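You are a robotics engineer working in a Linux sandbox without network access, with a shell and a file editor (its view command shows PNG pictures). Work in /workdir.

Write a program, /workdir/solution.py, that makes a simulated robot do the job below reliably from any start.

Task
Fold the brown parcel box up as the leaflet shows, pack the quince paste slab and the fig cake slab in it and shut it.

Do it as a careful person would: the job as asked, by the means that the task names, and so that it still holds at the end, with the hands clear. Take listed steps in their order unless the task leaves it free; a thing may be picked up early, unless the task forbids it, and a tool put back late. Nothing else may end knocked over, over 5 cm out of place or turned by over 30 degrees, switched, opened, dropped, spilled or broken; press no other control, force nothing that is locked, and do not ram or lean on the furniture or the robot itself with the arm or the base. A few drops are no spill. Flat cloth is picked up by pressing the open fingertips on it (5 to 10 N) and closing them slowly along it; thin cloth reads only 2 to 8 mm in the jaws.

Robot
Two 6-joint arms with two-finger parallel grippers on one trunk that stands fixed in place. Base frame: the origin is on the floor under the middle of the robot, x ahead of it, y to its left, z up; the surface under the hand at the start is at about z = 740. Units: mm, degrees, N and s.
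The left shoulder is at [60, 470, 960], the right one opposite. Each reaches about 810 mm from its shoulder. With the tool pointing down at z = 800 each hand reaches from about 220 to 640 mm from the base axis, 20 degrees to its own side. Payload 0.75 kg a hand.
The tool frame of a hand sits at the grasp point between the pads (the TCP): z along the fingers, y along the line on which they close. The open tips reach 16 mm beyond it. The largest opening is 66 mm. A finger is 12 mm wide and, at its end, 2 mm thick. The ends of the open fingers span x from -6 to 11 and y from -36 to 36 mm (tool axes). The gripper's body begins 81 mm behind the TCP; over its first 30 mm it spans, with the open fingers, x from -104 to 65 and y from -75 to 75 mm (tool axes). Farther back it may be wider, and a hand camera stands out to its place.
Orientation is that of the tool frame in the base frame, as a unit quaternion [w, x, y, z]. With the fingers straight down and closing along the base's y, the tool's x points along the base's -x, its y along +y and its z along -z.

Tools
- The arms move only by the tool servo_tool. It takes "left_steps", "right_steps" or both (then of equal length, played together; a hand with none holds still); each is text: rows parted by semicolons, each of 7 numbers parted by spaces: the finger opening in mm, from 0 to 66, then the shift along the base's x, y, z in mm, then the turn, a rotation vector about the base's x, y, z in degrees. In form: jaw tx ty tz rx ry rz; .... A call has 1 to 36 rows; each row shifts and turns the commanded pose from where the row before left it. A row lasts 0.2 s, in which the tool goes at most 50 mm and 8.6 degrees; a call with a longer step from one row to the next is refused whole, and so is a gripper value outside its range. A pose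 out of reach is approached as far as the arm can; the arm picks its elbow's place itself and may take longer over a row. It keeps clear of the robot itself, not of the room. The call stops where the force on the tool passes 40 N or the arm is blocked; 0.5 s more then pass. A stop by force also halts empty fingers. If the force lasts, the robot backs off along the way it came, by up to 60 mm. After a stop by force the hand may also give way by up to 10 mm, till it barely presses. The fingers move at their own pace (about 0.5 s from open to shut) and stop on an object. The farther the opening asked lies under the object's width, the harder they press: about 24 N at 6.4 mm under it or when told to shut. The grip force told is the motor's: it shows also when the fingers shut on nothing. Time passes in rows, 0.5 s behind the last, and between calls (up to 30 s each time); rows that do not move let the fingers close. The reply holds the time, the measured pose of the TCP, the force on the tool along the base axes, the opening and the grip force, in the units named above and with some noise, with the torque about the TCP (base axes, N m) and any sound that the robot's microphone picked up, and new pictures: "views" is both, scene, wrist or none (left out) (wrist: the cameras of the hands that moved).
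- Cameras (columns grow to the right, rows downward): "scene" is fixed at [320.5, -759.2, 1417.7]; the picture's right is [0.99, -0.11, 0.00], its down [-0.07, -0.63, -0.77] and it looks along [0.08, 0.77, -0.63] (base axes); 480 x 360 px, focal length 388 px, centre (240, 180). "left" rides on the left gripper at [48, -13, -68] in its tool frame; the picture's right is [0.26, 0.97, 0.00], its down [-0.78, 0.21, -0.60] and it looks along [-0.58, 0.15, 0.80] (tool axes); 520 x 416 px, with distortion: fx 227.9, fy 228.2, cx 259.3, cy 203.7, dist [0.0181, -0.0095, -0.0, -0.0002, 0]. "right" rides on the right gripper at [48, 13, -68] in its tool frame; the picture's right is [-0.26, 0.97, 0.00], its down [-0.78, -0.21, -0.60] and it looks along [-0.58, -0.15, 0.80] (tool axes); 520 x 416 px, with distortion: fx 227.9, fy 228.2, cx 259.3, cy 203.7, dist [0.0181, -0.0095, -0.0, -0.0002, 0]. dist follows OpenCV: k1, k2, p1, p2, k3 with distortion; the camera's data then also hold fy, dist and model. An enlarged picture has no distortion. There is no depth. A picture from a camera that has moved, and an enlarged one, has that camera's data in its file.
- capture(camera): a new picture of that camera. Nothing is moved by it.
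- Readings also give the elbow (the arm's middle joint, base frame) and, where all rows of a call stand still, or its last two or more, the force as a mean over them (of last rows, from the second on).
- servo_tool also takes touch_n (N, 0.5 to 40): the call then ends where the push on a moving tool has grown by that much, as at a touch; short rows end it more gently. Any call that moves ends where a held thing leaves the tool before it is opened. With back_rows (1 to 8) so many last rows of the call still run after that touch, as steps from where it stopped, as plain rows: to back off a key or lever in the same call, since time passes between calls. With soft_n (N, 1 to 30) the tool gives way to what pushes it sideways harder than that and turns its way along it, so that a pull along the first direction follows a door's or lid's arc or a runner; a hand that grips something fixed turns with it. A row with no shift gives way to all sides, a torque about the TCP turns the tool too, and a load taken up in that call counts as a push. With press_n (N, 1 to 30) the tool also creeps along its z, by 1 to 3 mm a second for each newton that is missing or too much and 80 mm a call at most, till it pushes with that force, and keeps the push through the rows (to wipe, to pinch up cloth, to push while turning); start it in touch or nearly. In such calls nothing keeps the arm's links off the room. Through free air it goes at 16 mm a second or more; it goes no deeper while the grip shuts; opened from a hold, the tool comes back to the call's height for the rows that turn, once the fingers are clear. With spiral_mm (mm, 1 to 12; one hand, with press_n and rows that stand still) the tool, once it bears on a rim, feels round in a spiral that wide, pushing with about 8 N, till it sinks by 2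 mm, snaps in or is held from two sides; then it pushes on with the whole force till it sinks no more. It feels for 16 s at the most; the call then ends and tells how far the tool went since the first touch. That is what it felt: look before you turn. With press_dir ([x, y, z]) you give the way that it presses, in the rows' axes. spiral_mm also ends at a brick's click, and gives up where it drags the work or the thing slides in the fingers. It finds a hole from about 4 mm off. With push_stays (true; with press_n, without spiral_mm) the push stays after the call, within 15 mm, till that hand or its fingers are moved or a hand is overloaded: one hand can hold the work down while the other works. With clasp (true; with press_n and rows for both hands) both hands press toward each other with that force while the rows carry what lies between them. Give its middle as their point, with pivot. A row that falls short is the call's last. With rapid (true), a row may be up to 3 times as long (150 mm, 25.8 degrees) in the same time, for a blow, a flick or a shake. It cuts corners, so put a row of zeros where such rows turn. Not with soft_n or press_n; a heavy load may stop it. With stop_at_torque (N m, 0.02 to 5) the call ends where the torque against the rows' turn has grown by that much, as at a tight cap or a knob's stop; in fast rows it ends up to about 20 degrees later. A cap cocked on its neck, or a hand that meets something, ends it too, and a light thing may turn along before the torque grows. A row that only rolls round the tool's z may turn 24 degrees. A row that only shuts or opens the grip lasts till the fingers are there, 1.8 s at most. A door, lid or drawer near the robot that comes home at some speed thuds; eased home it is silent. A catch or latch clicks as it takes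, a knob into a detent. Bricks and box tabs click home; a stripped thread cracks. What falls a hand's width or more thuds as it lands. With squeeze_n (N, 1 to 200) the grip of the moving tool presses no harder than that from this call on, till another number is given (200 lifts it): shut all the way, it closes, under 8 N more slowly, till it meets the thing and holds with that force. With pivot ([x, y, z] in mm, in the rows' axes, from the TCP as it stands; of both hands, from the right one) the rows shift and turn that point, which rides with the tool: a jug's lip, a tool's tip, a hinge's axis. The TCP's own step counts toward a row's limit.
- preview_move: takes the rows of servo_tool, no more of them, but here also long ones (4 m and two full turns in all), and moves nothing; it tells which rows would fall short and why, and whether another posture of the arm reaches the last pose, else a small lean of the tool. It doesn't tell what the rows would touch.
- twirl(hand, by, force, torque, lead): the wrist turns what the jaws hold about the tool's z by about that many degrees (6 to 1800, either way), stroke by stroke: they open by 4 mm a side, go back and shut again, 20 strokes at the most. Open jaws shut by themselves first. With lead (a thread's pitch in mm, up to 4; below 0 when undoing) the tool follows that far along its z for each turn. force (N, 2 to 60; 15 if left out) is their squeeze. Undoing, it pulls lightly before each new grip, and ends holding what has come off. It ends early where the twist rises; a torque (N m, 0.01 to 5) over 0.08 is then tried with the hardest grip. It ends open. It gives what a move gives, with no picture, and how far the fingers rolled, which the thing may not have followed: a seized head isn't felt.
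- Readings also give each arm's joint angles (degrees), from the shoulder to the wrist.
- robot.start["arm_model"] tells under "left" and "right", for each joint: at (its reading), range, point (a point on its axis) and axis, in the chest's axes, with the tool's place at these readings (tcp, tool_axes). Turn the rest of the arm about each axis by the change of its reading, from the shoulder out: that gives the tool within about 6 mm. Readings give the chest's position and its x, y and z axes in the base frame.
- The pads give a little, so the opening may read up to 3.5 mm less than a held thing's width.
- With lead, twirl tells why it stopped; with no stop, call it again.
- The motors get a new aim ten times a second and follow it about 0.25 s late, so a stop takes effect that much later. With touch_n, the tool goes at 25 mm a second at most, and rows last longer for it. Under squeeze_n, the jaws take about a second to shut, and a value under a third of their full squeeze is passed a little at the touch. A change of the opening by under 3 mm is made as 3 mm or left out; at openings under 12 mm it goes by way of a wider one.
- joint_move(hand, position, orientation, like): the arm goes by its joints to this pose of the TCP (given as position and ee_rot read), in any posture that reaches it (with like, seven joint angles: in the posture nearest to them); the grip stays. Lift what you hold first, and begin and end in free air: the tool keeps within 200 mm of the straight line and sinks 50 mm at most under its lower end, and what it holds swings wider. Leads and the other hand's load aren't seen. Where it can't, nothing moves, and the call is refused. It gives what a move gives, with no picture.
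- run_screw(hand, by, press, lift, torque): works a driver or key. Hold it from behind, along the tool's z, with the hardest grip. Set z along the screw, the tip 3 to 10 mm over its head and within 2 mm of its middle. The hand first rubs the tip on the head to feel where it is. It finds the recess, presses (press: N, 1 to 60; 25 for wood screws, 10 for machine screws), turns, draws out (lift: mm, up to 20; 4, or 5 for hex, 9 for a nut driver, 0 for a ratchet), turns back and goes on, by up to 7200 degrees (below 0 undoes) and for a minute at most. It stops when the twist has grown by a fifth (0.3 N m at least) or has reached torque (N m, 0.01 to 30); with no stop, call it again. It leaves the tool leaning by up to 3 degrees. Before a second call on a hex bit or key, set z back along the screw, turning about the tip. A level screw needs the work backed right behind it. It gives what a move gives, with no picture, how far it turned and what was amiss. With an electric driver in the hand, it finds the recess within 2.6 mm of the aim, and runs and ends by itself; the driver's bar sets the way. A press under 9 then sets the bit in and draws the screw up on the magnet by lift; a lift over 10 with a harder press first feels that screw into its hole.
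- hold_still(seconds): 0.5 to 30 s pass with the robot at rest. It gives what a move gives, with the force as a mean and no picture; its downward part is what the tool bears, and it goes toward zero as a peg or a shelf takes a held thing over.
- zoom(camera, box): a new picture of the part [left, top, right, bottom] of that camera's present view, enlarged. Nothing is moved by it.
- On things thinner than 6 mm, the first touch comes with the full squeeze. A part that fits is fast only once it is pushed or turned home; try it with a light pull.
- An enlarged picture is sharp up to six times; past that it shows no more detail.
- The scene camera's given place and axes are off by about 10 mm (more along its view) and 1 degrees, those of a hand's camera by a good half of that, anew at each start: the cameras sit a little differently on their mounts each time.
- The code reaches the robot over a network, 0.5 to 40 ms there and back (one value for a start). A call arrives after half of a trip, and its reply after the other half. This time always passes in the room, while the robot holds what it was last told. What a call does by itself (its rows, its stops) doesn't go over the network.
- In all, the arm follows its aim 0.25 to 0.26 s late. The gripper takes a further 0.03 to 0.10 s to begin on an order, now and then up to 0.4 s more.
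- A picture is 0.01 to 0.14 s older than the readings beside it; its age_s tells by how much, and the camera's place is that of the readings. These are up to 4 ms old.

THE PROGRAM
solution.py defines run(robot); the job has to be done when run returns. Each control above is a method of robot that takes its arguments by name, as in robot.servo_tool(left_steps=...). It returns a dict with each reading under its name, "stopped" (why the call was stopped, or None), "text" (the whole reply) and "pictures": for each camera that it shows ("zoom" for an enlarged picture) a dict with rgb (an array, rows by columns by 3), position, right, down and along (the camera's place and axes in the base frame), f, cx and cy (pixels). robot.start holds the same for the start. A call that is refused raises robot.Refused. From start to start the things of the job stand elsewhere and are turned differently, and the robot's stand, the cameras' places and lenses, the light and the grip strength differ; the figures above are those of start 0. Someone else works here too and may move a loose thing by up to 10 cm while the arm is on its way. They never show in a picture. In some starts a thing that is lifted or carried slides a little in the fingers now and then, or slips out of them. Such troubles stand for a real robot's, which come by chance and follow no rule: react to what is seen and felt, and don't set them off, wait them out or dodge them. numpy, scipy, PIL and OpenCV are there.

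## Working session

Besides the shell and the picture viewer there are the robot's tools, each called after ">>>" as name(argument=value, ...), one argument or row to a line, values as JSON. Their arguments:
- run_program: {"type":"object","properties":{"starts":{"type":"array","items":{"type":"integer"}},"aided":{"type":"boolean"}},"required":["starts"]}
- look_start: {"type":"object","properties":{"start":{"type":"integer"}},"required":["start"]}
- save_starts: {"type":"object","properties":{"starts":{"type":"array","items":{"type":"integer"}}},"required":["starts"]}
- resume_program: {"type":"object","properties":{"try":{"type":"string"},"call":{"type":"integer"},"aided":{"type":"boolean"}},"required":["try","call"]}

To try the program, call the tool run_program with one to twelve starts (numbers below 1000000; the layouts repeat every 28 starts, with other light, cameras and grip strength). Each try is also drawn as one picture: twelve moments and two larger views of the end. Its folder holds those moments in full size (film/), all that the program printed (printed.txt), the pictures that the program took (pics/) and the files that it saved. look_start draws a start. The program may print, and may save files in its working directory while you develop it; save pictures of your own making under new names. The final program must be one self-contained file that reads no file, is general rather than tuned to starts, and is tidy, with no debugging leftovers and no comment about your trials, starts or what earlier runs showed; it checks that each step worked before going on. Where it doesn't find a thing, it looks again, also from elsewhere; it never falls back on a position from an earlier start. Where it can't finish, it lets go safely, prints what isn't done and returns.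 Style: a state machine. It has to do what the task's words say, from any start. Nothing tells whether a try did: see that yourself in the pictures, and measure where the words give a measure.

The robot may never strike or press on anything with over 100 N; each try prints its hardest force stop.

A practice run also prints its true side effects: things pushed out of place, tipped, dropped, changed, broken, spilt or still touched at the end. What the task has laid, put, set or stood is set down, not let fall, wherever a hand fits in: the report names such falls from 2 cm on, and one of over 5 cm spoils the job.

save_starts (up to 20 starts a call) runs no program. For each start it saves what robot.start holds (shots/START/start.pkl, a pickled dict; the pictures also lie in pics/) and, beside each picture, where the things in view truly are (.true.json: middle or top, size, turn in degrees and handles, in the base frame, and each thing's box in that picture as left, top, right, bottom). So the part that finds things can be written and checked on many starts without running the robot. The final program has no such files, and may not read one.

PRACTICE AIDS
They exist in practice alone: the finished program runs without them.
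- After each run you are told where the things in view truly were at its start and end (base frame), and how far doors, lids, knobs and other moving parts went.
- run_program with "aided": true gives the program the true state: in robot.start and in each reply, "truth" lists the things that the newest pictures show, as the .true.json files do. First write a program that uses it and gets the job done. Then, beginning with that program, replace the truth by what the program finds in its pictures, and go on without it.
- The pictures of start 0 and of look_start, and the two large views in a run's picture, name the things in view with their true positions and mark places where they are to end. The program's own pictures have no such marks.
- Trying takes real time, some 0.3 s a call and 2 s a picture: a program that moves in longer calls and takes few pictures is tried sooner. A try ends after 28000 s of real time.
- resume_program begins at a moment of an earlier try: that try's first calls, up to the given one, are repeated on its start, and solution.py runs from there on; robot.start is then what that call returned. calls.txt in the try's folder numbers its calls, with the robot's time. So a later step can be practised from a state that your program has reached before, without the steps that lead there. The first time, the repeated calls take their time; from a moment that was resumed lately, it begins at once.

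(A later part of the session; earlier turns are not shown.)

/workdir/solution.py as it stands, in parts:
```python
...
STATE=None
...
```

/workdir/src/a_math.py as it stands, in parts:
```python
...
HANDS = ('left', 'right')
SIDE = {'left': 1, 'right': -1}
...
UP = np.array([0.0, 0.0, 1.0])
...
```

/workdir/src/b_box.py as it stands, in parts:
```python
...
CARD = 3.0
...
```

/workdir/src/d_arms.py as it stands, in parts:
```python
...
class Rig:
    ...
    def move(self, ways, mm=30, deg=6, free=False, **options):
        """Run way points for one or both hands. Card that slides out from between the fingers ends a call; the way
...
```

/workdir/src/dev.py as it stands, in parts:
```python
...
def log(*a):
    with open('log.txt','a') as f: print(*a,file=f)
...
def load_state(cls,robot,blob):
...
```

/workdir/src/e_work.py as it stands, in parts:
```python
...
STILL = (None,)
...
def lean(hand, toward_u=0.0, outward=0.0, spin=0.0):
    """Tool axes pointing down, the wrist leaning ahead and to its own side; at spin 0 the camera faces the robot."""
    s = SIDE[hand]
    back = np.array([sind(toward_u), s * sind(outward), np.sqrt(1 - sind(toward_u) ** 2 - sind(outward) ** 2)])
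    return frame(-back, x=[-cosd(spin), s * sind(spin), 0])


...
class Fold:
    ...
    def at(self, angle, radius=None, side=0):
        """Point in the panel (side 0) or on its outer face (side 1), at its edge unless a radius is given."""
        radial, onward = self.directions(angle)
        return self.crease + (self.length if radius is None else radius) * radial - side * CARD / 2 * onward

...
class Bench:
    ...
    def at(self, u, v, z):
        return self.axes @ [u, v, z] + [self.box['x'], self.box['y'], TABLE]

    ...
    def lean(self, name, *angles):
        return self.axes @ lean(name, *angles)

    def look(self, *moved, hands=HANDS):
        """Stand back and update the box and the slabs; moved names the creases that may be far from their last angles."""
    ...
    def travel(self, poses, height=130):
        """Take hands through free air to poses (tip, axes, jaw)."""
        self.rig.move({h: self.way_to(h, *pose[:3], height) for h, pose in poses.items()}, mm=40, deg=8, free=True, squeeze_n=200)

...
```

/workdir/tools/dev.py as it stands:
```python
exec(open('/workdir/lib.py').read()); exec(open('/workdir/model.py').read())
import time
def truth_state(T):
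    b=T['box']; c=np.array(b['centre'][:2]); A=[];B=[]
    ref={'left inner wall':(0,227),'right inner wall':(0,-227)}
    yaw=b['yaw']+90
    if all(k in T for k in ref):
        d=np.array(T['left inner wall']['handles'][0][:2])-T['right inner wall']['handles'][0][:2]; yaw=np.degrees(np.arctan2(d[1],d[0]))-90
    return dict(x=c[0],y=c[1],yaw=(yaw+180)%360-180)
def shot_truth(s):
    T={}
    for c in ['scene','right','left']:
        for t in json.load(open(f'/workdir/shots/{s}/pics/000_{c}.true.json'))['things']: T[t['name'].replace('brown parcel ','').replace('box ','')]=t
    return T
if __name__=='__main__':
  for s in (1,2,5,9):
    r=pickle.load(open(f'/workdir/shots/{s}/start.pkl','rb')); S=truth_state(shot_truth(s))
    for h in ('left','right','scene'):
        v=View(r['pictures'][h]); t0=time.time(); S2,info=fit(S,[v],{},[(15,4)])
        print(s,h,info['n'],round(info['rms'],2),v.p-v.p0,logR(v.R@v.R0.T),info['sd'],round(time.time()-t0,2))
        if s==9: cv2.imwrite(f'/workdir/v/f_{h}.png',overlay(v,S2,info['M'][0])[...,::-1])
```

```bash
cd /workdir && tail -c +29001 src/f_job.py; cat src/g_run.py src/dev.py
```

```text
# ---------------------------------------------------------------- the state machine

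State = namedtuple('State', 'goal reached work creases tries')


def states(job):
    """The states in their order: what each is to bring about, the test for that, its work, and the creases it moves."""
    def bent(goal, crease, least, work):
        return State(goal, lambda: job.angle(crease) > least, work, [crease], 4)

    def crimped(goal, tab, work):
        return State(goal, lambda: all(job.angle(f'{h} {tab}') > 76 for h in HANDS), work, [], 4)

    return [
        State('box found', lambda: job.calibrated, job.survey, [], 3),
        *(State(slab + ' out of the way', partial(job.lies_aside, slab), partial(job.put_aside, slab), [], 8) for slab in SLABS),
        *(bent(h + ' back ear in', h + ' back ear', 78, partial(job.fold_back_ear, h)) for h in HANDS),
        bent('back wall creased', 'back', 31, job.crease_back),
        bent('front wall creased', 'front', 30, job.crease_front),
        bent('front wall up', 'front', 60, job.stand_front),
        crimped('front ears in', 'front ear', job.fold_front_ears),
        State('left side locked', lambda: 'left' in job.locked, job.close_left, [], 4),
        State('right side locked', lambda: 'right' in job.locked, job.close_right, [], 4),
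        *(State(slab + ' packed', partial(job.packed.__contains__, slab), partial(job.pack, slab), [], 6) for slab in SLABS),
        crimped('wings in', 'wing', job.fold_wings),
        bent('flap bent', 'flap', 45, job.bend_flap),
        bent('lid shut', 'lid', 84, job.shut_lid),
    ]


def attempt(purpose, work):
    try:
        work()
    except Hitch as hitch:
        print(f'{purpose}: {hitch}')
        log('HITCH', hitch)  # DEV
        return False
    return True


def run(robot):
    """Work on the first state whose goal is not reached, stand back to look at the outcome, and choose again."""
    job = Job(robot)
    job = begin(job)  # DEV
    machine, tried = states(job), Counter()
    while ahead := [state for state in machine if not (job.calibrated and state.reached())]:
        state = ahead[0]
        tried[state.goal] += 1
        if tried[state.goal] > state.tries:
            break
        if enter(job, state, tried): return print('DEV STOP', state.goal)  # DEV
        attempt(state.goal, state.work)
        review = partial(job.look, *state.creases)
        if job.calibrated and not any(attempt('standing back', review) for _ in range(3)):
            break
    print('Not done: ' + ', '.join(state.goal for state in ahead) if ahead else 'The box is folded, packed and shut.')
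import pickle, base64, sys
np.set_printoptions(precision=1,suppress=True,linewidth=220)
def log(*a):
    with open('log.txt','a') as f: print(*a,file=f)
STOP=None; MAXTRY=9
def begin(job):
    robot=job.rig.robot
    return load_state(Job,robot,STATE) if STATE else new_job(robot)
def enter(job,state,tried):
    save_state(job,state.goal.replace(' ','_')); log(f'== #{job.rig.robot.n} t={job.rig.reply["t"]:.0f}',state.goal,tried[state.goal])
    return state.goal==STOP or (tried[state.goal]>MAXTRY and 'way' not in state.goal and not(state.goal=='back wall creased' and tried[state.goal]<4))
TRUTH={}; WHERE={}; FRESH={}; SAID={}
RENAME={'front wall':'front','back wall':'back','tuck flap':'flap'}
def tname(n):
    n=n.replace('brown parcel box ','').replace('brown parcel ','').replace('lid wing','wing').replace('wall top','top').replace('outer wall','outer').replace('inner wall','inner')
    return RENAME.get(n,n)
def note_truth(reply):
    d={tname(t['name']):t for t in reply.get('truth',[])}; FRESH.update(d); TRUTH.update(d)
    for k in ('box',*SLABS):
        if k in d:
            c=np.array(d[k]['centre'])
            if k in WHERE and np.linalg.norm(c-WHERE[k])>15: log('   MOVED',k[:3],WHERE[k].astype(int),c.astype(int),d[k]['yaw'],d[k]['tilt'])
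            WHERE[k]=c
def short(n): return ''.join(w[0] for w in n.split()) if ' ' in n else n
def truth_line():
    if 'box' not in TRUTH: return ''
    b=TRUTH['box']; s=f"T[{b['centre'][0]:.0f},{b['centre'][1]:.0f},{b['centre'][2]:.0f} y{b['yaw']+90:.0f} t{b['tilt']:.0f}] "+' '.join(f"{short(n)}={t['now']:.0f}" for n,t in sorted(FRESH.items()) if 'now' in t and abs(t['now']-SAID.get(n,0))>2)
    SAID.update({n:t['now'] for n,t in FRESH.items() if 'now' in t and abs(t['now']-SAID.get(n,0))>2})
    FRESH.clear(); return s
def true_box():
    b=TRUTH['box']; return {'base':b['tilt'],'x':b['centre'][0],'y':b['centre'][1],'yaw':b['yaw']+90,**{n:t['now'] for n,t in TRUTH.items() if 'now' in t}}
WARNED={}; LOG=[]
def watch(hand,q,miss,tip):
    if miss>1: kind='REACH'
    elif np.abs(q-hand.q).max()>25 or abs(q[4])<11: kind='SINGULAR'
    else: return
    if not WARNED.get((kind,hand.name)): log(kind,hand.name,tip,round(miss,1),q.round(0))
    WARNED[kind,hand.name]=True
def remark(rig):
    WARNED.clear(); note_truth(rig.reply)
    known=('t','text','pictures','stopped','truth','arm_model','chest position','chest axes','stops so far')
    own=('position','ee_rot','ft_force','torque','opening','gripper_force','joint angles','elbow','still pressing with','mean force')
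    extra=[f'{k}={v}' for k,v in rig.reply.items() if k not in known and k.split('_',1)[-1] not in own and not k.startswith('stop') and 'joints allow' not in k]
    if extra or rig.reply['stopped']: log(f'NOTE#{rig.robot.n}',(rig.reply['stopped'] or '')[:90],[e[:150] for e in extra])
def overlay(v,S,k=2):
    im=cv2.resize(v.rgb,None,fx=k,fy=k,interpolation=cv2.INTER_CUBIC); T=placed(S)
    for n in NAMES:
        xy,z=v.project(outline(T,n,3))
        if z.min()>10: cv2.polylines(im,[np.round(((xy+.5)*k-.5)*8).astype(np.int32)],True,(0,255,0),1,cv2.LINE_AA,3)
    if hasattr(v,'matches'):
        for p in v.matches[2]: cv2.circle(im,tuple(np.round((p+.5)*k-.5).astype(int)),1,(255,0,255),-1)
    return im
class Counted:
    """Counts the robot calls, so that a saved state can be paired with a call number."""
    def __init__(s,robot,n=0): s._r=robot; s.n=n
    def __getattr__(s,k):
        a=getattr(s._r,k)
        if k in('start','Refused'): return a
        def f(*x,**kw):
            s.n+=1; return a(*x,**kw)
        return f
def save_state(job,tag):
    rig=job.rig; r,rep=rig.robot,rig.reply; rig.robot=None; rig.reply=None
    d={k:v for k,v in job.__dict__.items() if k not in('rig','hands','robot')}
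    hands={n:{k:v for k,v in h.__dict__.items() if k!='arm'} for n,h in rig.hands.items()}
    arms={n:h.arm.__dict__ for n,h in rig.hands.items()}
    pickle.dump((d,hands,arms,{k:v for k,v in rig.__dict__.items() if k not in('hands','robot','reply')},dict(TRUTH),r.n),open(f'state_{r.n}_{tag}.pkl','wb'))
    rig.robot,rig.reply=r,rep
def load_state(cls,robot,blob):
    d,hands,arms,rigd,T,n=pickle.loads(base64.b64decode(blob)); TRUTH.update(T)
    job=cls.__new__(cls); job.__dict__.update(d); rig=Rig.__new__(Rig); rig.__dict__.update(rigd); rig.robot=Counted(robot,n); rig.reply=robot.start; rig.hands={}
    for name in HANDS:
        h=Hand.__new__(Hand); h.push,h.lead=np.zeros(3),np.zeros(6); h.__dict__.update(hands[name]); h.arm=Arm.__new__(Arm); h.arm.__dict__.update(arms[name]); rig.hands[name]=h
    job.rig=rig; job.hands=rig.hands
    for h in rig.hands.values(): h.read(robot.start)
    return job

def snap(job,tag='',w=230,at=None):
    rig=job.rig
    if not hasattr(rig,'cam'):
        v=rig.view('scene'); rig.cam=(v.R,v.p,v.f,v.centre)
    R,p,f,c=rig.cam; l=((np.array([job.box['x']+20,job.box['y'],790.]) if at is None else at)-p)@R; u,v=c+f*l[:2]/l[2]; k=w*f/l[2]
    r=rig.robot.zoom(camera='scene',box=[int(max(0,u-k)),int(max(0,v-.75*k)),int(min(480,u+k)),int(min(360,v+.75*k))]); note_truth(r)
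    log(f"#{rig.robot.n} {tag}",truth_line(),' '.join(f"{n[0]}:e{h.tip-h.aim}F{h.force.round(0)}" for n,h in job.hands.items() if np.abs(h.tip-h.aim).max()>0.01))
def peek(job,name,tag=''):
    job.rig.view(name); h=job.hands[name]; log(f'#{job.rig.robot.n}',tag,job.axes.T@(h.tip-h.aim),h.force.round(0),job.hands[OTHER[name]].force.round(0),h.opening,truth_line())
def closeup(job,name,at,w=30,tag=''):
    rig=job.rig; v=rig.view(name); (u,w_),z=v.project(np.array(at)); k=w*v.f/z
    r=rig.robot.zoom(camera=name,box=[int(max(0,u-k)),int(max(0,w_-.8*k)),int(min(520,u+k)),int(min(416,w_+.8*k))]); note_truth(r)
    log(f'#{rig.robot.n} zoom',tag,truth_line())
def report(job,views,spread,count):
    T=true_box() if 'box' in TRUTH else {}; b=job.box
    def one(k):
        t=f'/{T[k]:.1f}' if k in T and (k in FRESH or k in('x','y','yaw')) else ''
        return f"{short(k)}={b[k]:.1f}{t}"+(f'~{spread[k]:.0f}' if spread[k]>1.5 else '')
    extra=' '.join(f"{short(n)}:{t['now']:.0f}" for n,t in sorted(FRESH.items()) if 'now' in t and abs(t['now'])>3 and n not in spread)
    log(f'  look#{job.rig.robot.n}',count,' '.join(one(k) for k in spread if k in('x','y','yaw') or abs(b[k]-SAID.get(k,0))>2.5 or (k in FRESH and abs(b[k]-T[k])>6)),extra); SAID.update({k:b[k] for k in spread}); FRESH.clear()
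    ims=[cv2.resize(overlay(v,b),(800,640 if v.camera in HANDS else 600),interpolation=cv2.INTER_AREA) for v in views]
    cv2.imwrite(f'o{job.rig.robot.n:03d}.jpg',np.hstack([np.pad(i,((0,640-len(i)),(0,0),(0,0))) for i in ims])[...,::-1])
def new_job(robot):
    note_truth(robot.start); return Job(Counted(robot))
def truth(job):
    job.rig.view('left'); job.rig.view('right'); job.rig.view('scene'); job.box=true_box(); job.box['x']+=2; log('  truth',truth_line())
```

```bash
cd /workdir && cat tools/summ.py tools/build.py && python3 tools/summ.py 096 2>&1 | cut -c1-220 | head -120
```

```text
"""summ.py RUN -> one block per start; summ.py RUN START 'goal' -> that state's log"""
import sys,glob,re
run=sys.argv[1]
if len(sys.argv)>2:
    on=False
    for l in open(f'/workdir/runs/{run}_start{sys.argv[2]}/log.txt'):
        if l.startswith('=='): on=any(g in l for g in sys.argv[3:])
        if on: print(re.sub(r'\. ',' ',re.sub(r'\[ +','[',re.sub(r'(?<=\S) +',' ',l.rstrip()))).replace('.]',']')[:200])
    sys.exit()
for d in sorted(glob.glob(f'/workdir/runs/{run}_start*'),key=lambda d:int(d.split('start')[1])):
    blocks=re.split(r'^== ',open(d+'/log.txt').read(),flags=re.M)[1:]; out=[]
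    for b in blocks:
        m=re.match(r'#(\d+) t=\d+ (.*) (\d+)\n',b); goal=m.group(2); tag=''.join(w[0] for w in goal.split())[:4]
        key={'lbei':'lbe','rbei':'rbe','bwc':'back','fwc':'front','fwu':'front','fb':'flap','ls':'lid','fei':'rfe','wi':'rw'}.get(tag)
        v=re.findall(r'look.* %s=([-\d]+)\.\d(?:/([-\d]+))?'%key,b) if key else []
        s=tag+(':'+'/'.join(v[-1]) if v else '')
        if 'locked' in goal: s+=':'+','.join(re.findall(r'tilt (\d+)',b)[-1:])
        for h in re.findall(r'HITCH (.*)',b): s+=f' <#{m.group(1)} {h[:70]}>'
        for h in re.findall(r'NOTE(#.*)',b):
            if 'click' not in h and 'left the tool' not in h and 'passed its limit' not in h: s+=f' ({h[:70]})'
        if 'REACH' in b: s+=' REACH'
        out.append(s)
    print(d.split('start')[1]+':',' '.join(out))
"""build.py [exp.py] [state.pkl]  -> solution.py (dev);  build.py final -> tidy solution.py"""
import sys,glob,base64
parts=sorted(glob.glob('/workdir/src/[a-y]_*.py'))
src=''.join(open(p).read() for p in parts); args=sys.argv[1:]
if args==['final']:
    src=''.join(l for l in src.splitlines(True) if not l.rstrip().endswith('# DEV'))
else:
    src+=open('/workdir/src/dev.py').read()
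    st=[a for a in args if a.endswith('.pkl')]
    src+='\nSTATE=%r\n'%(base64.b64encode(open(st[0],'rb').read()).decode() if st else None)
    for a in args:
        if a.endswith('.py'): src+=open(a).read()+'\n'
        elif '=' in a: src+=a+'\n'
open('/workdir/solution.py','w').write(src); compile(src,'solution.py','exec')
1: bf qpso fcso lbei:91/90 rbei:91/90 bwc:26/26 bwc:39/39 fwc:37/37 (#131  ["left hand out of reach, approached as far as the arm can=row 1) fwu:71/72 fei:90/89 lsl:6 rsl:6 qpsp fcsp wi:90/92 fb:35/60 fb:60/60 <#372 the 
2: bf fcso lbei lbei:91/90 rbei:92/90 bwc:26/26 bwc:39/39 fwc:36/35 (#141  ["left hand out of reach, approached as far as the arm can=row 1) fwu:71/72 fei:90/88 REACH lsl:6 rsl:6 qpsp fcsp wi:89/89 fb:40/61 fb:40/61 <#39
3: bf qpso fcso lbei <#48 the box does not slide into place> lbei <#73 the box does not slide into place> lbei
4: bf fcso lbei:91/90 rbei rbei:89/89 bwc:26/26 bwc:39/39 fwc:37/37 (#141  ["left hand out of reach, approached as far as the arm can=row 1) fwu:72/72 fei:90/88 lsl:10 rsl:10 qpsp fcsp wi:90/89 fb:39/60 fb:39/60 <#391 th
5: bf qpso lbei:90/89 rbei:91/90 bwc:-0/26 bwc:28/28 bwc:39/39 fwc fwc <#152 stopped in row 6 (right hand): the force on the tool passed its limit > fwc
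6: bf qpso fcso lbei <#48 the box does not slide into place> lbei:91/90 rbei:92/90 bwc:26/26 bwc:39/39 fwc:37/36 fwu:72/73 fei:90/89 lsl: <#205 the left side has not come up> lsl:6 rsl:6 qpsp fcsp wi:90/90 fb:64/61 ls:33
```

```bash
cd /workdir && sed -n '/#395/,$p' runs/096_start6/log.txt | cut -c1-260; ls runs/096_start6 | head -80; nproc; free -g
```

```text
  look#395 489 x=352.2/356.0 y=-3.6/-5.0 yaw=2.1/3.0 lw=90.6/103.1~2 rw=90.0/90.2~2 
== #395 t=696 flap bent 1
   MOVED box [356  -5 741] [ 343 -115  741] -89.0 0
   MOVED qui [353  31 753] [341 -79 753] 1.0 0
   MOVED fig [357 -39 753] [ 343 -150  753] -1.0 0
  look#402 489 x=339.3/343.0 y=-114.2/-115.0 yaw=0.3/1.0 lw=91.8/103.1~2 
#409 pinched [0.7 0.1 0.5] [ 6.  8. -1.] [ 0.  1. 24.] 1.9 T[343,-115,741 y1 t0] lw=103
#412 level T[343,-115,741 y1 t0] flap=78 l:e[ 0.5 -0.1 -1.5]F[ 1.  0. 25.] r:e[ 0.1 -0.1  6.9]F[-1.  5.  3.]
#414 round T[343,-115,741 y1 t0] flap=115 l:e[-1.   0.4 -1.7]F[-3.  4. 30.] r:e[ 4.4 -0.2 19.9]F[-4. -4.  7.]
  look#420 438 x=338.7/343.0 y=-114.4/-115.0 yaw=0.4/1.0 flap=64.1/61.0~2 lw=91.8/103.0~2 
== #420 t=749 lid shut 1
#426 fork T[343,-115,741 y1 t0] flap=115 lw=103 lid=4 l:e[ 1.9  5.9 -9.3]F[-0.  5. 19.] r:e[-1.3 -1.6 -1.5]F[ 5. 11.  7.]
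#428 66 T[355,-118,741 y1 t0] flap=112 lid=64 l:e[ -6.1  13.9 -34.4]F[ 2. -1.  1.] r:e[ 6.9 -8.3  2. ]F[-1.  2.  5.]
#430 82 T[350,-117,741 y2 t0] flap=98 lid=80 l:e[ -6.1  13.9 -34.4]F[ 1. -1.  2.] r:e[ 0.5 -5.5  1.4]F[ 0. -0. -2.]
#432 pressed T[350,-117,741 y2 t0] lid=82 l:e[ -6.1  13.9 -34.4]F[ 2. -0.  2.] r:e[ 1.6 -4.9 10.4]F[-1. -4. 27.]
  look#438 440 x=345.2/349.0 y=-116.5/-117.0 yaw=0.9/2.0 lid=33.2/81.1~2 flap=64.1/97.3~2 lw=91.8/102.9~2 
== #438 t=783 lid shut 2
#444 fork T[349,-117,741 y2 t0] flap=97 front=89 lt=83 lw=103 lid=81 l:e[ 0.1  7.1 -9.5]F[-2.  6. 21.] r:e[ 8.6 -6.6 -3.2]F[2. 2. 3.]
#446 66 T[349,-117,741 y2 t0]  l:e[ 0.1  7.1 -9.5]F[-2.  5. 21.] r:e[10.1 -7.8  6.5]F[1. 1. 6.]
   MOVED box [ 349 -117  741] [ 332 -111  748] -88.0 7
   MOVED qui [346 -81 753] [326 -75 760] 3.0 7
   MOVED fig [ 349 -153  753] [ 330 -147  759] 0.0 7
#448 82 T[332,-111,748 y2 t7]  l:e[ -7.   15.8 -38.1]F[ 1. -1.  2.] r:e[14.2 -0.8 23.6]F[  4. -10.  19.]
NOTE#449 stopped in row 5 (right hand): the force on the tool passed its limit at 40 N (the reading []
HITCH stopped in row 5 (right hand): the force on the tool passed its limit at 40 N (the readings are from after the stop); the commanded pose is now the measured one
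  look#454 380 x=326.8/330.0 y=-111.0/-112.0 yaw=1.5/2.0 lid=106.0/80.7 flap=64.8/97.7~2 lw=91.8/102.8~2 
calls.txt
film
film.png
log.txt
o016.jpg
o032.jpg
o048.jpg
o055.jpg
o062.jpg
o069.jpg
o073.jpg
o092.jpg
o111.jpg
o125.jpg
o139.jpg
o146.jpg
o165.jpg
o178.jpg
o205.jpg
o214.jpg
o226.jpg
o231.jpg
o240.jpg
o252.jpg
o263.jpg
o267.jpg
o273.jpg
o294.jpg
o303.jpg
o315.jpg
o336.jpg
o352.jpg
o368.jpg
o395.jpg
o402.jpg
o420.jpg
o438.jpg
o454.jpg
pics
printed.txt
solution.py
state_0_box_found.pkl
state_111_back_wall_creased.pkl
state_125_back_wall_creased.pkl
state_139_front_wall_creased.pkl
state_165_front_wall_up.pkl
state_16_quince_paste_slab_out_of_the_way.pkl
state_178_front_ears_in.pkl
state_205_left_side_locked.pkl
state_231_left_side_locked.pkl
state_294_right_side_locked.pkl
state_32_fig_cake_slab_out_of_the_way.pkl
state_336_quince_paste_slab_packed.pkl
state_352_fig_cake_slab_packed.pkl
state_368_wings_in.pkl
state_395_flap_bent.pkl
state_420_lid_shut.pkl
state_438_lid_shut.pkl
state_48_left_back_ear_in.pkl
state_73_left_back_ear_in.pkl
state_92_right_back_ear_in.pkl
2
               total        used        free      shared  buff/cache   available
Mem:               3           0           3           0           0           3
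Swap:              0           0           0
```

View /workdir/runs/096_start6/o438.jpg

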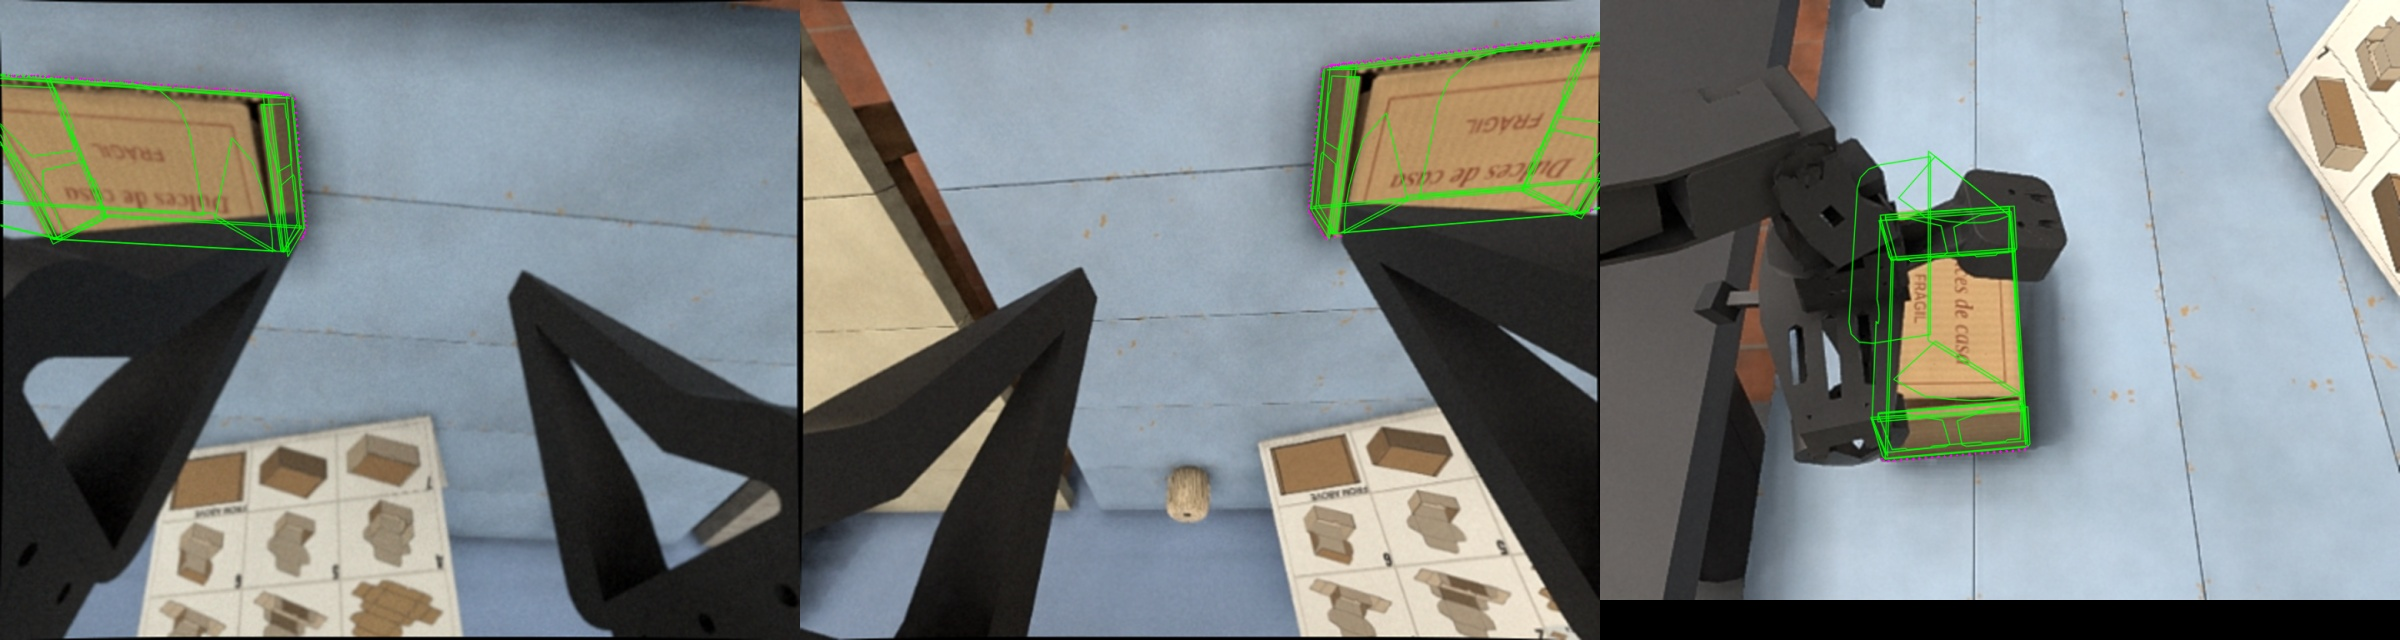

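```bash
cd /workdir && ls runs/096_start6/pics | tail -40 | tr '\n' ' '; tail -30 runs/096_start6/calls.txt | cut -c1-150; cat tools/sheet.py; ls runs | tail -20
```

```text
457_right.json 457_right.png 460_scene.json 460_scene.png 461_zoom.json 461_zoom.png 463_zoom.json 463_zoom.png 467_left.json 467_left.png 468_right.json 468_right.png 469_zoom.json 469_zoom.png 475_zoom.json 475_zoom.png 477_zoom.json 477_zoom.png 479_zoom.json 479_zoom.png 481_zoom.json 481_zoom.png 486_left.json 486_left.png 487_right.json 487_right.png 488_zoom.json 488_zoom.png 494_zoom.json 494_zoom.png 496_zoom.json 496_zoom.png 498_zoom.json 498_zoom.png 502_left.json 502_left.png 503_right.json 503_right.png 504_zoom.json 504_zoom.png 425 763.8 s servo_tool
426 763.9 s zoom
427 768.0 s servo_tool
428 768.0 s zoom
429 770.4 s servo_tool
430 770.4 s zoom
431 772.2 s servo_tool
432 772.2 s zoom
433 774.8 s servo_tool
434 778.0 s servo_tool
435 782.8 s servo_tool
436 782.8 s capture
437 782.9 s capture
438 782.9 s zoom
439 788.1 s servo_tool
440 790.9 s servo_tool
441 794.5 s servo_tool
442 795.8 s servo_tool
443 798.0 s servo_tool
444 798.0 s zoom
445 801.6 s servo_tool
446 801.6 s zoom
447 804.2 s servo_tool
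448 804.2 s zoom
449 805.8 s servo_tool
450 806.8 s hold_still
451 811.8 s servo_tool
452 811.9 s capture
453 811.9 s capture
454 812.0 s zoom
import sys,glob
from PIL import Image,ImageDraw
def sheet(fs,out,n=3,w=520,h=416,rot=False):
    W=Image.new('RGB',(w*n,h*((len(fs)+n-1)//n)))
    for i,f in enumerate(fs):
        im=Image.open(f).convert('RGB')
        if rot: im=im.rotate(180)
        s=min(w/im.width,h/im.height)
        if abs(s-1)>0.1: im=im.resize((int(im.width*s),int(im.height*s)),Image.LANCZOS)
        ImageDraw.Draw(im).text((3,3),f.split('/')[-1][:-4],fill=(255,255,0))
        W.paste(im,(w*(i%n),h*(i//n)))
    W.save(out)
if __name__=='__main__':
    import argparse
    p=argparse.ArgumentParser();p.add_argument('fs',nargs='+');p.add_argument('-o',default='v/a.png');p.add_argument('-n',type=int,default=3);p.add_argument('-w',type=int,default=520);p.add_argument('-r',action='store_true')
    a=p.parse_args(); sheet(a.fs,a.o,a.n,a.w,int(a.w*0.8),a.r)
086_start0
087_start0
088_start0
089_start0
090_start0
091_start0
092_start0
093_start0
094_start0
094_start1
094_start2
094_start3
095_start0
095_start1
096_start1
096_start2
096_start3
096_start4
096_start5
096_start6
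```

```bash
cd /workdir && python3 tools/sheet.py runs/096_start6/pics/{475,477,479,481}_zoom.png -n 2 -w 760; grep -n "" runs/093_start0/printed.txt | tail -30 | cut -c1-230
```

```text
1:#354 fork T[339,-85,741 y1 t0] back=90 flap=121 front=90 lbe=90 lfe=90 li=98 lo=90 lt=81 lw=92 ri=97 rt=82 rw=91 l:e[-1.   1.  -0.8]F[ 0.  1. 23.] r:e[ 1.1 -3.  -3.6]F[ 8. 12.  4.]
2:#356 68 T[339,-85,741 y1 t0] flap=124 lid=53 l:e[-1.1  1.  -0.8]F[ 1.  0. 22.] r:e[ 7.1 -6.7 12.3]F[-3. -0.  6.]
3:#358 82 T[339,-85,741 y1 t0] flap=100 lid=77 rfe=90 l:e[-1.   0.9 -0.8]F[-0.  1. 24.] r:e[ 1.2 -6.6  4.2]F[ 2. -0. -1.]
4:#360 pressed T[339,-85,741 y1 t0] flap=90 lid=90 l:e[-1.   0.9 -0.8]F[ 0.  0. 24.] r:e[ -4.1 -11.1  -2.1]F[ 1. -1.  4.]
5:#362 end T[339,-85,741 y1 t0] ro=90 
```

View /workdir/v/a.png

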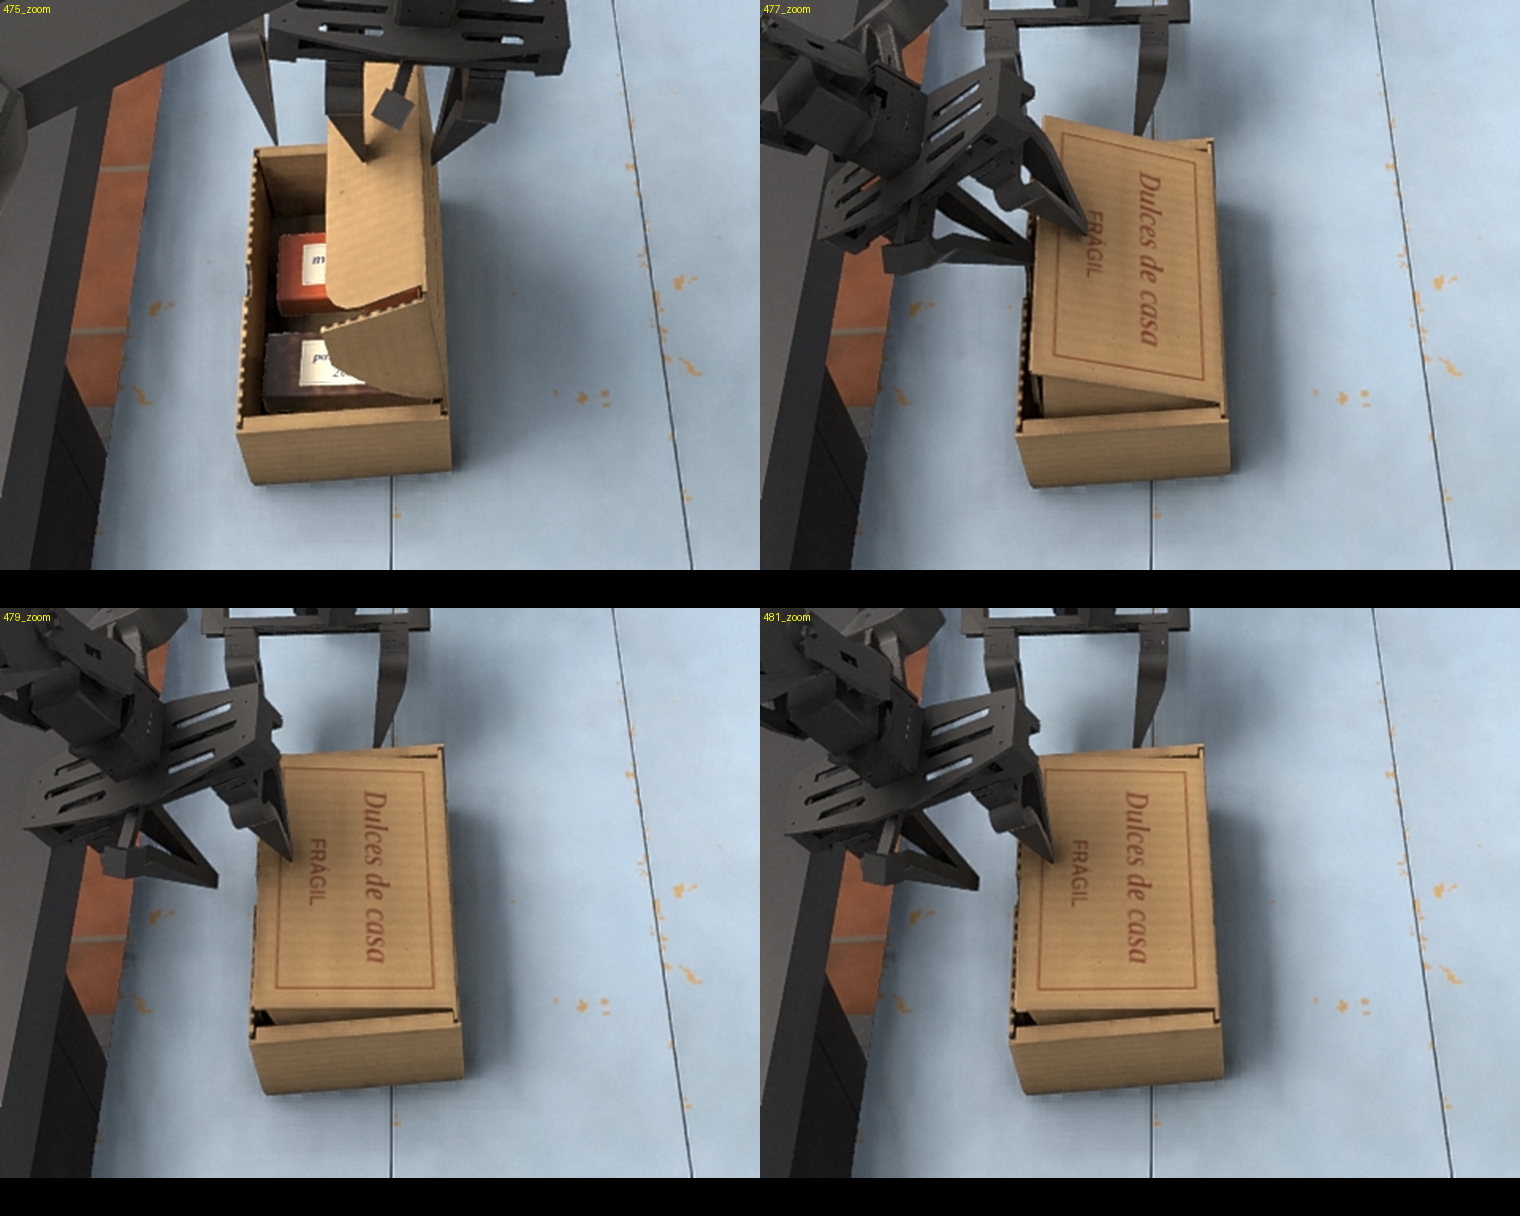

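```bash
cd /workdir && ls runs/096_start6/pics | grep -c true; python3 tools/summ.py 096 3 'left back ear in 1'; for s in 1 2 4 5 6; do echo S$s; python3 tools/summ.py 096 $s 'back ear in' 'front wall creased' | grep -A1 ' down' | grep -v '^--' | cut -c1-130; done; cat tools/env.py; cat tools/dry.py
```

```text
0
== #48 t=72 left back ear in 1
   MOVED box [338 -7 741] [313 -11 741] -72.0 0
  look#55 534 x=315.3/314.0 y=-8.0/-11.0 yaw=17.9/17.0
  look#62 531 x=308.2/307.0 y=-7.1/-10.0 yaw=13.9/13.0
  look#69 525 x=305.0/303.0 y=-6.9/-10.0 yaw=11.7/11.0
HITCH the box does not slide into place
  look#73 503 x=305.0/303.0 y=-6.8/-10.0 yaw=11.7/11.0
S1
   down [0.4 0.9 -0.3]
#63 scooped [0.7 -3.8 3.9] [-3 10 6] [-7 -12 26] 66.0 T[294,-3,742 y1 t0] lbe=59
   down [-0 -2.1 0.3]
#82 scooped [0.3 -1.2 1 ] [-2 -9 5] [-4 9 22] 66.0 T[296,-5,742 y1 t0] rbe=52
   down [-1.1 -0.1 0.3]
#136 scooped [5 0.3 3.6] [-14 4 5] [10 -4 29] 66.0 T[376,-1,741 y0 t0] front=51
S2
   down [1 1.5 0.2]
#54 scooped [-4.6 -5.6 -0.8] [-3 4 -2] [-3 -10 25] 66.0 T[288,2,742 y0 t0]
   down [-0.9 1.5 -0.7]
#73 scooped [-0.8 -5 4.5] [-3 8 3] [-5 -8 22] 66.0 T[289,4,742 y0 t0] lbe=61
   down [-0.5 -0.8 0.1]
#92 scooped [-1 6 5.7] [-5 -7 2] [-5 12 24] 66.0 T[290,3,742 y0 t0] rbe=60
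   down [-0.4 0.1 -0.7]
#146 scooped [6.2 1.4 2.8] [-13 2 4] [9 -3 32] 66.0 T[375,4,741 y-1 t0] front=51
S4
   down [0.1 0.7 -0.6]
#54 scooped [0.5 -3 3 ] [-5 9 4] [-0 -10 26] 66.0 T[288,2,742 y2 t0] lbe=58
   down [0.8 -0.3 0.3]
#73 scooped [-4.3 7.5 -0.7] [-4 -5 -2] [-1 7 23] 65.4 T[289,1,742 y2 t0] rbe=4
   down [0.5 -0.6 -0 ]
#92 scooped [-3.9 5.9 -0.9] [-4 -6 -2] [-2 8 22] 66.0 T[290,1,742 y3 t0] lbe=88 rbe=60
   down [-0.1 0.2 0.1]
#146 scooped [4.5 1.2 2 ] [-13 5 4] [13 -2 29] 66.0 T[375,-1,741 y1 t0] front=50
S5
   down [0 1.8 -0.4]
#54 scooped [0.1 -4 3.8] [-4 10 7] [-1 -9 24] 66.0 T[292,-2,742 y0 t0] lbe=59
   down [-0.1 -2.9 -0.1]
#73 scooped [-0.1 -0 1.8] [-3 -12 7] [-1 9 22] 66.0 T[294,-2,742 y0 t0] rbe=54
   down [-0.7 -0.9 0.4]
#141 scooped [22.4 10.1 -3.4] [-1 1 -3] [10 -2 32] 66.0 T[376,-1,741 y0 t0]
   down [-1.4 1 -0.5]
NOTE#159 stopped in row 6 (right hand): the force on the tool passed its limit at 44 N (the reading []
S6
   down [2.5 0.7 0.5]
#81 scooped [-1.5 -6.2 0.2] [-5 4 0] [-3 -8 22] 65.9 T[297,-1,742 y3 t0] lbe=11
   down [-0 -2.5 -0.7]
#100 scooped [-0.7 3.9 4.2] [-4 -7 2] [-2 10 25] 65.9 T[299,-2,742 y3 t0] lbe=87 rbe=60
   down [-4.3 -0.9 0.4]
#154 scooped [-0.5 1.5 -3.4] [-17 4 3] [15 1 28] 66.1 T[382,0,741 y2 t0] front=44
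import glob,json
exec(''.join(open(p).read() for p in sorted(glob.glob('/workdir/src/[a-y]_*.py')))+open('/workdir/src/dev.py').read())
def shot(s):
    TRUTH.clear(); WHERE.clear()
    for c in ['scene','right','left']: note_truth({'truth':json.load(open(f'/workdir/shots/{s}/pics/000_{c}.true.json'))['things']})
    return pickle.load(open(f'/workdir/shots/{s}/start.pkl','rb'))
class Fake:
    def __init__(s,r): s.start=r
def pic(path):
    d=json.load(open(path[:-4]+'.json')); d['rgb']=cv2.imread(path)[...,::-1].copy(); return d
def log(*a): print(*a)
"""Kinematic dry run of solution.py (dev build) from saved start N: prints REACH / SINGULAR warnings and exceptions."""
import pickle,base64,builtins,sys,json
G={}; exec(open('/workdir/solution.py').read(),G); G['STATE']=None; G['STOP']=None
import numpy as np
from scipy.spatial.transform import Rotation
GUESS={'back ear':88,'top':0,'back':[27,38,86],'front':[41,72,86],'outer':40,'flap':65,'lid':90}
class Dry:
    Refused=RuntimeError
    def __init__(s,n):
        s.start=pickle.load(open(f'/workdir/shots/{n}/start.pkl','rb')); G['TRUTH'].clear(); G['WHERE'].clear()
        for c in ['scene','right','left']: G['note_truth']({'truth':json.load(open(f'/workdir/shots/{n}/pics/000_{c}.true.json'))['things']})
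        s.arm={n:G['Arm'](s.start['arm_model'][n],np.array(s.start['chest position'],float)) for n in G['HANDS']}
        s.r=dict(s.start); s.cmd={}; s.q={}; s.rows=0; s.calls=0; s.sq=200
        H={n:G['Hand'](n,s.start).__dict__ for n in s.arm}
        for n in s.arm: s.cmd[n]=H[n]['command']; s.q[n]=H[n]['joints']; s.set(n,H[n]['jaw'])
        s.start=dict(s.r); s.r['heard']='click'
    def set(s,n,jaw):
        s.q[n]=s.arm[n].inverse(*s.cmd[n],s.q[n])[0]; p,R=s.arm[n].forward(s.q[n]); x,y,z,w=Rotation.from_matrix(R).as_quat()
        s.r.update({n+'_position':p,n+'_ee_rot':[w,x,y,z],n+'_joint angles':np.insert(s.q[n],2,0),n+'_opening':max(jaw,{4:46,16:5}.get(s.sq,2.)),'stopped':None,n+'_torque':[0,0,0]})
    def servo_tool(s,**k):
        s.sq=k.get('squeeze_n',s.sq); s.calls+=1
        for n in s.arm:
            for row in filter(None,k.get(n+'_steps','').split(';')):
                v=np.array(row.split(),float); assert 0<=v[0]<=66,v
                s.cmd[n]=(s.cmd[n][0]+v[1:4],G['rotv'](v[4:])@s.cmd[n][1]); s.set(n,v[0]); s.rows+=1
                if HOOK: HOOK(s)
        return dict(s.r)
    def hold_still(s,**k): return dict(s.r)
HOOK=None
def sync(self):
    if not hasattr(self,'q'): self.q=self.joints; self.command=self.arm.forward(self.q)
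    self.aim,self.R=self.arm.forward(self.q+self.offset); self.aim=self.aim+self.R@G['TIP']; self.push=np.zeros(3)
G['Hand'].sync=sync
_read=G['Hand'].read
def read(self,reply):
    _read(self,reply)
    if hasattr(self,'aim'): self.tip,self.axes=self.aim,self.R
G['Hand'].read=read
G['remark']=lambda rig:G['WARNED'].clear()
NOW={'state':'','tag':''}
def mark(job,*a,**k): NOW['tag']=a[-1] if a else ''; NOW['job']=job
for f in('snap','peek','save_state','closeup','truth'): G[f]=mark
SL={}
G['find_slabs']=lambda *a,**k:dict(SL)
G['Rig'].view=G['Rig'].close_view=lambda self,*a,**k:None
G['report']=lambda *a:None
if hasattr(G['Bench'],'check_place'): G['Bench'].check_place=lambda *a:None
def track(box,views,moved):
    box=dict(box)
    for key in moved:
        g=GUESS.get(key,GUESS.get(key.split(' ',1)[-1],box.get(key,0)))
        box[key]=g if np.isscalar(g) else ([a for a in g if a>box.get(key,0)+5] or g[-1:])[0]
    return box,{},700
G['track_box']=track
_down=G['Job'].set_down
def set_down(self,name,slab,spot,R): SL[slab]=np.r_[spot[:2],SL[slab][2]]; _down(self,name,slab,spot,R)
G['Job'].set_down=set_down
def survey(self):
    T=G['true_box'](); self.box={k:T[k] for k in('x','y','yaw')}; self.calibrated=True
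    SL.update({k:np.r_[G['TRUTH'][k]['centre'][:2],G['TRUTH'][k]['yaw']] for k in G['SLABS']})
G['Job'].survey=survey
def log(*a):
    if a[0].startswith('=='): NOW.update(state=a[1],tag='')
    if a[0] in('REACH','SINGULAR','HITCH'): builtins.print(' ',NOW['state'],'after',NOW['tag'],':',*a)
G['log']=log
if __name__=='__main__':
    for n in sys.argv[1:] or [0]:
        d=Dry(n); G['run'](d); print(n,d.rows,'rows',d.calls,'calls')
```

View /workdir/runs/096_start6/o368.jpg

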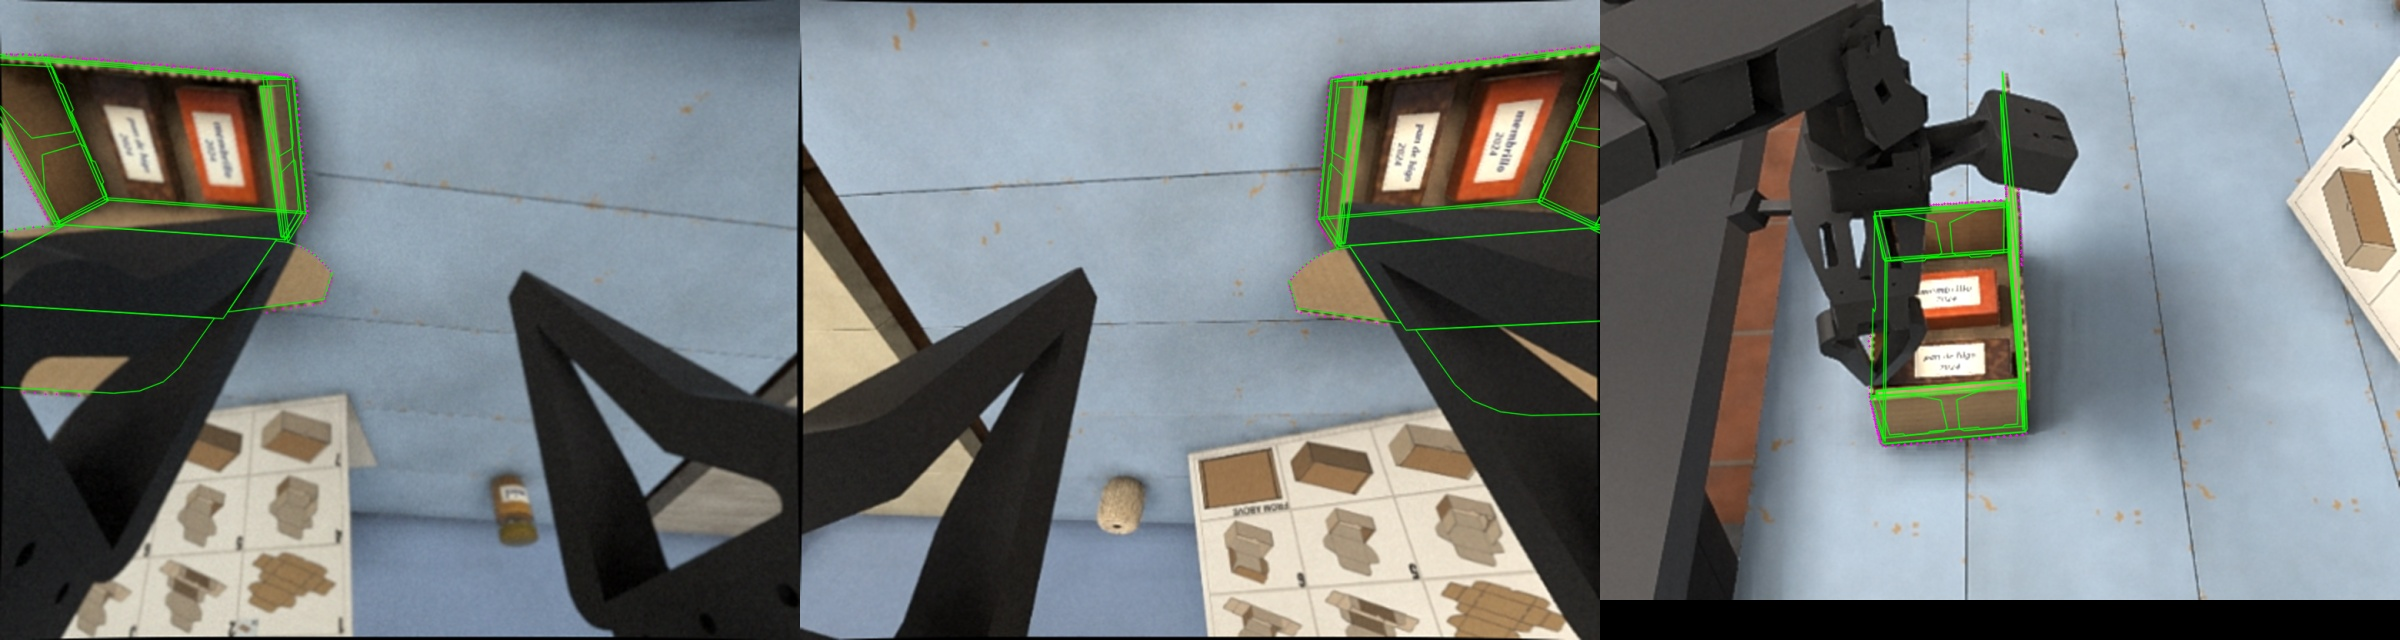

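```bash
cd /workdir && cat > exp.py <<'EOF'
def say(job,tag):
    log(tag,' | '.join(f"{n[0]}:e{h.tip-h.aim}F{h.force.round(0)} dq{(h.joints-h.q).round(1)}" for n,h in job.hands.items()))
def drag2(self, goal, F, pullN):
        start = dict(self.box)
        u = np.clip(122 * np.tan(np.radians(start['yaw'])), -42, 42)
        def spot(name, height=0):
            return self.at(SIDE[name] * u, SIDE[name] * (122 - abs(u) / 2), CARD + 0.5 + height), lean(name, 0, 3, 15), 0
        self.travel({h: spot(h, 14) for h in HANDS})
        self.rig.move({h: [spot(h), (None, None, None, -F * UP), STILL] for h in HANDS},mm=6); say(self,'pressed')
        ends = {h: spot(h)[0] for h in HANDS}
        for part in np.linspace(0, 1, 5)[1:]:
            self.box = {**start, **{key: start[key] + part * (goal[key] - start[key]) for key in goal}}
            ways={}
            for h in HANDS:
                pull, ends[h] = spot(h)[0] - ends[h], spot(h)[0]
                ways[h]=[(*spot(h), pullN * pull / max(np.linalg.norm(pull), 1) - F * UP)]
            self.rig.move(ways, mm=6); say(self,f'{part}')
        self.look()
def run(robot):
    job=load_state(Job,robot,STATE); log(job.box)
    drag2(job,{'x':285,'y':0,'yaw':0},7,2)
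    drag2(job,{'x':285,'y':0,'yaw':0},14,4)
    drag2(job,{'x':380,'y':0,'yaw':0},14,4)
    drag2(job,{'x':285,'y':0,'yaw':0},14,4)
EOF
python3 tools/build.py runs/096_start3/state_48_left_back_ear_in.pkl exp.py
```

```text
(no output)
```

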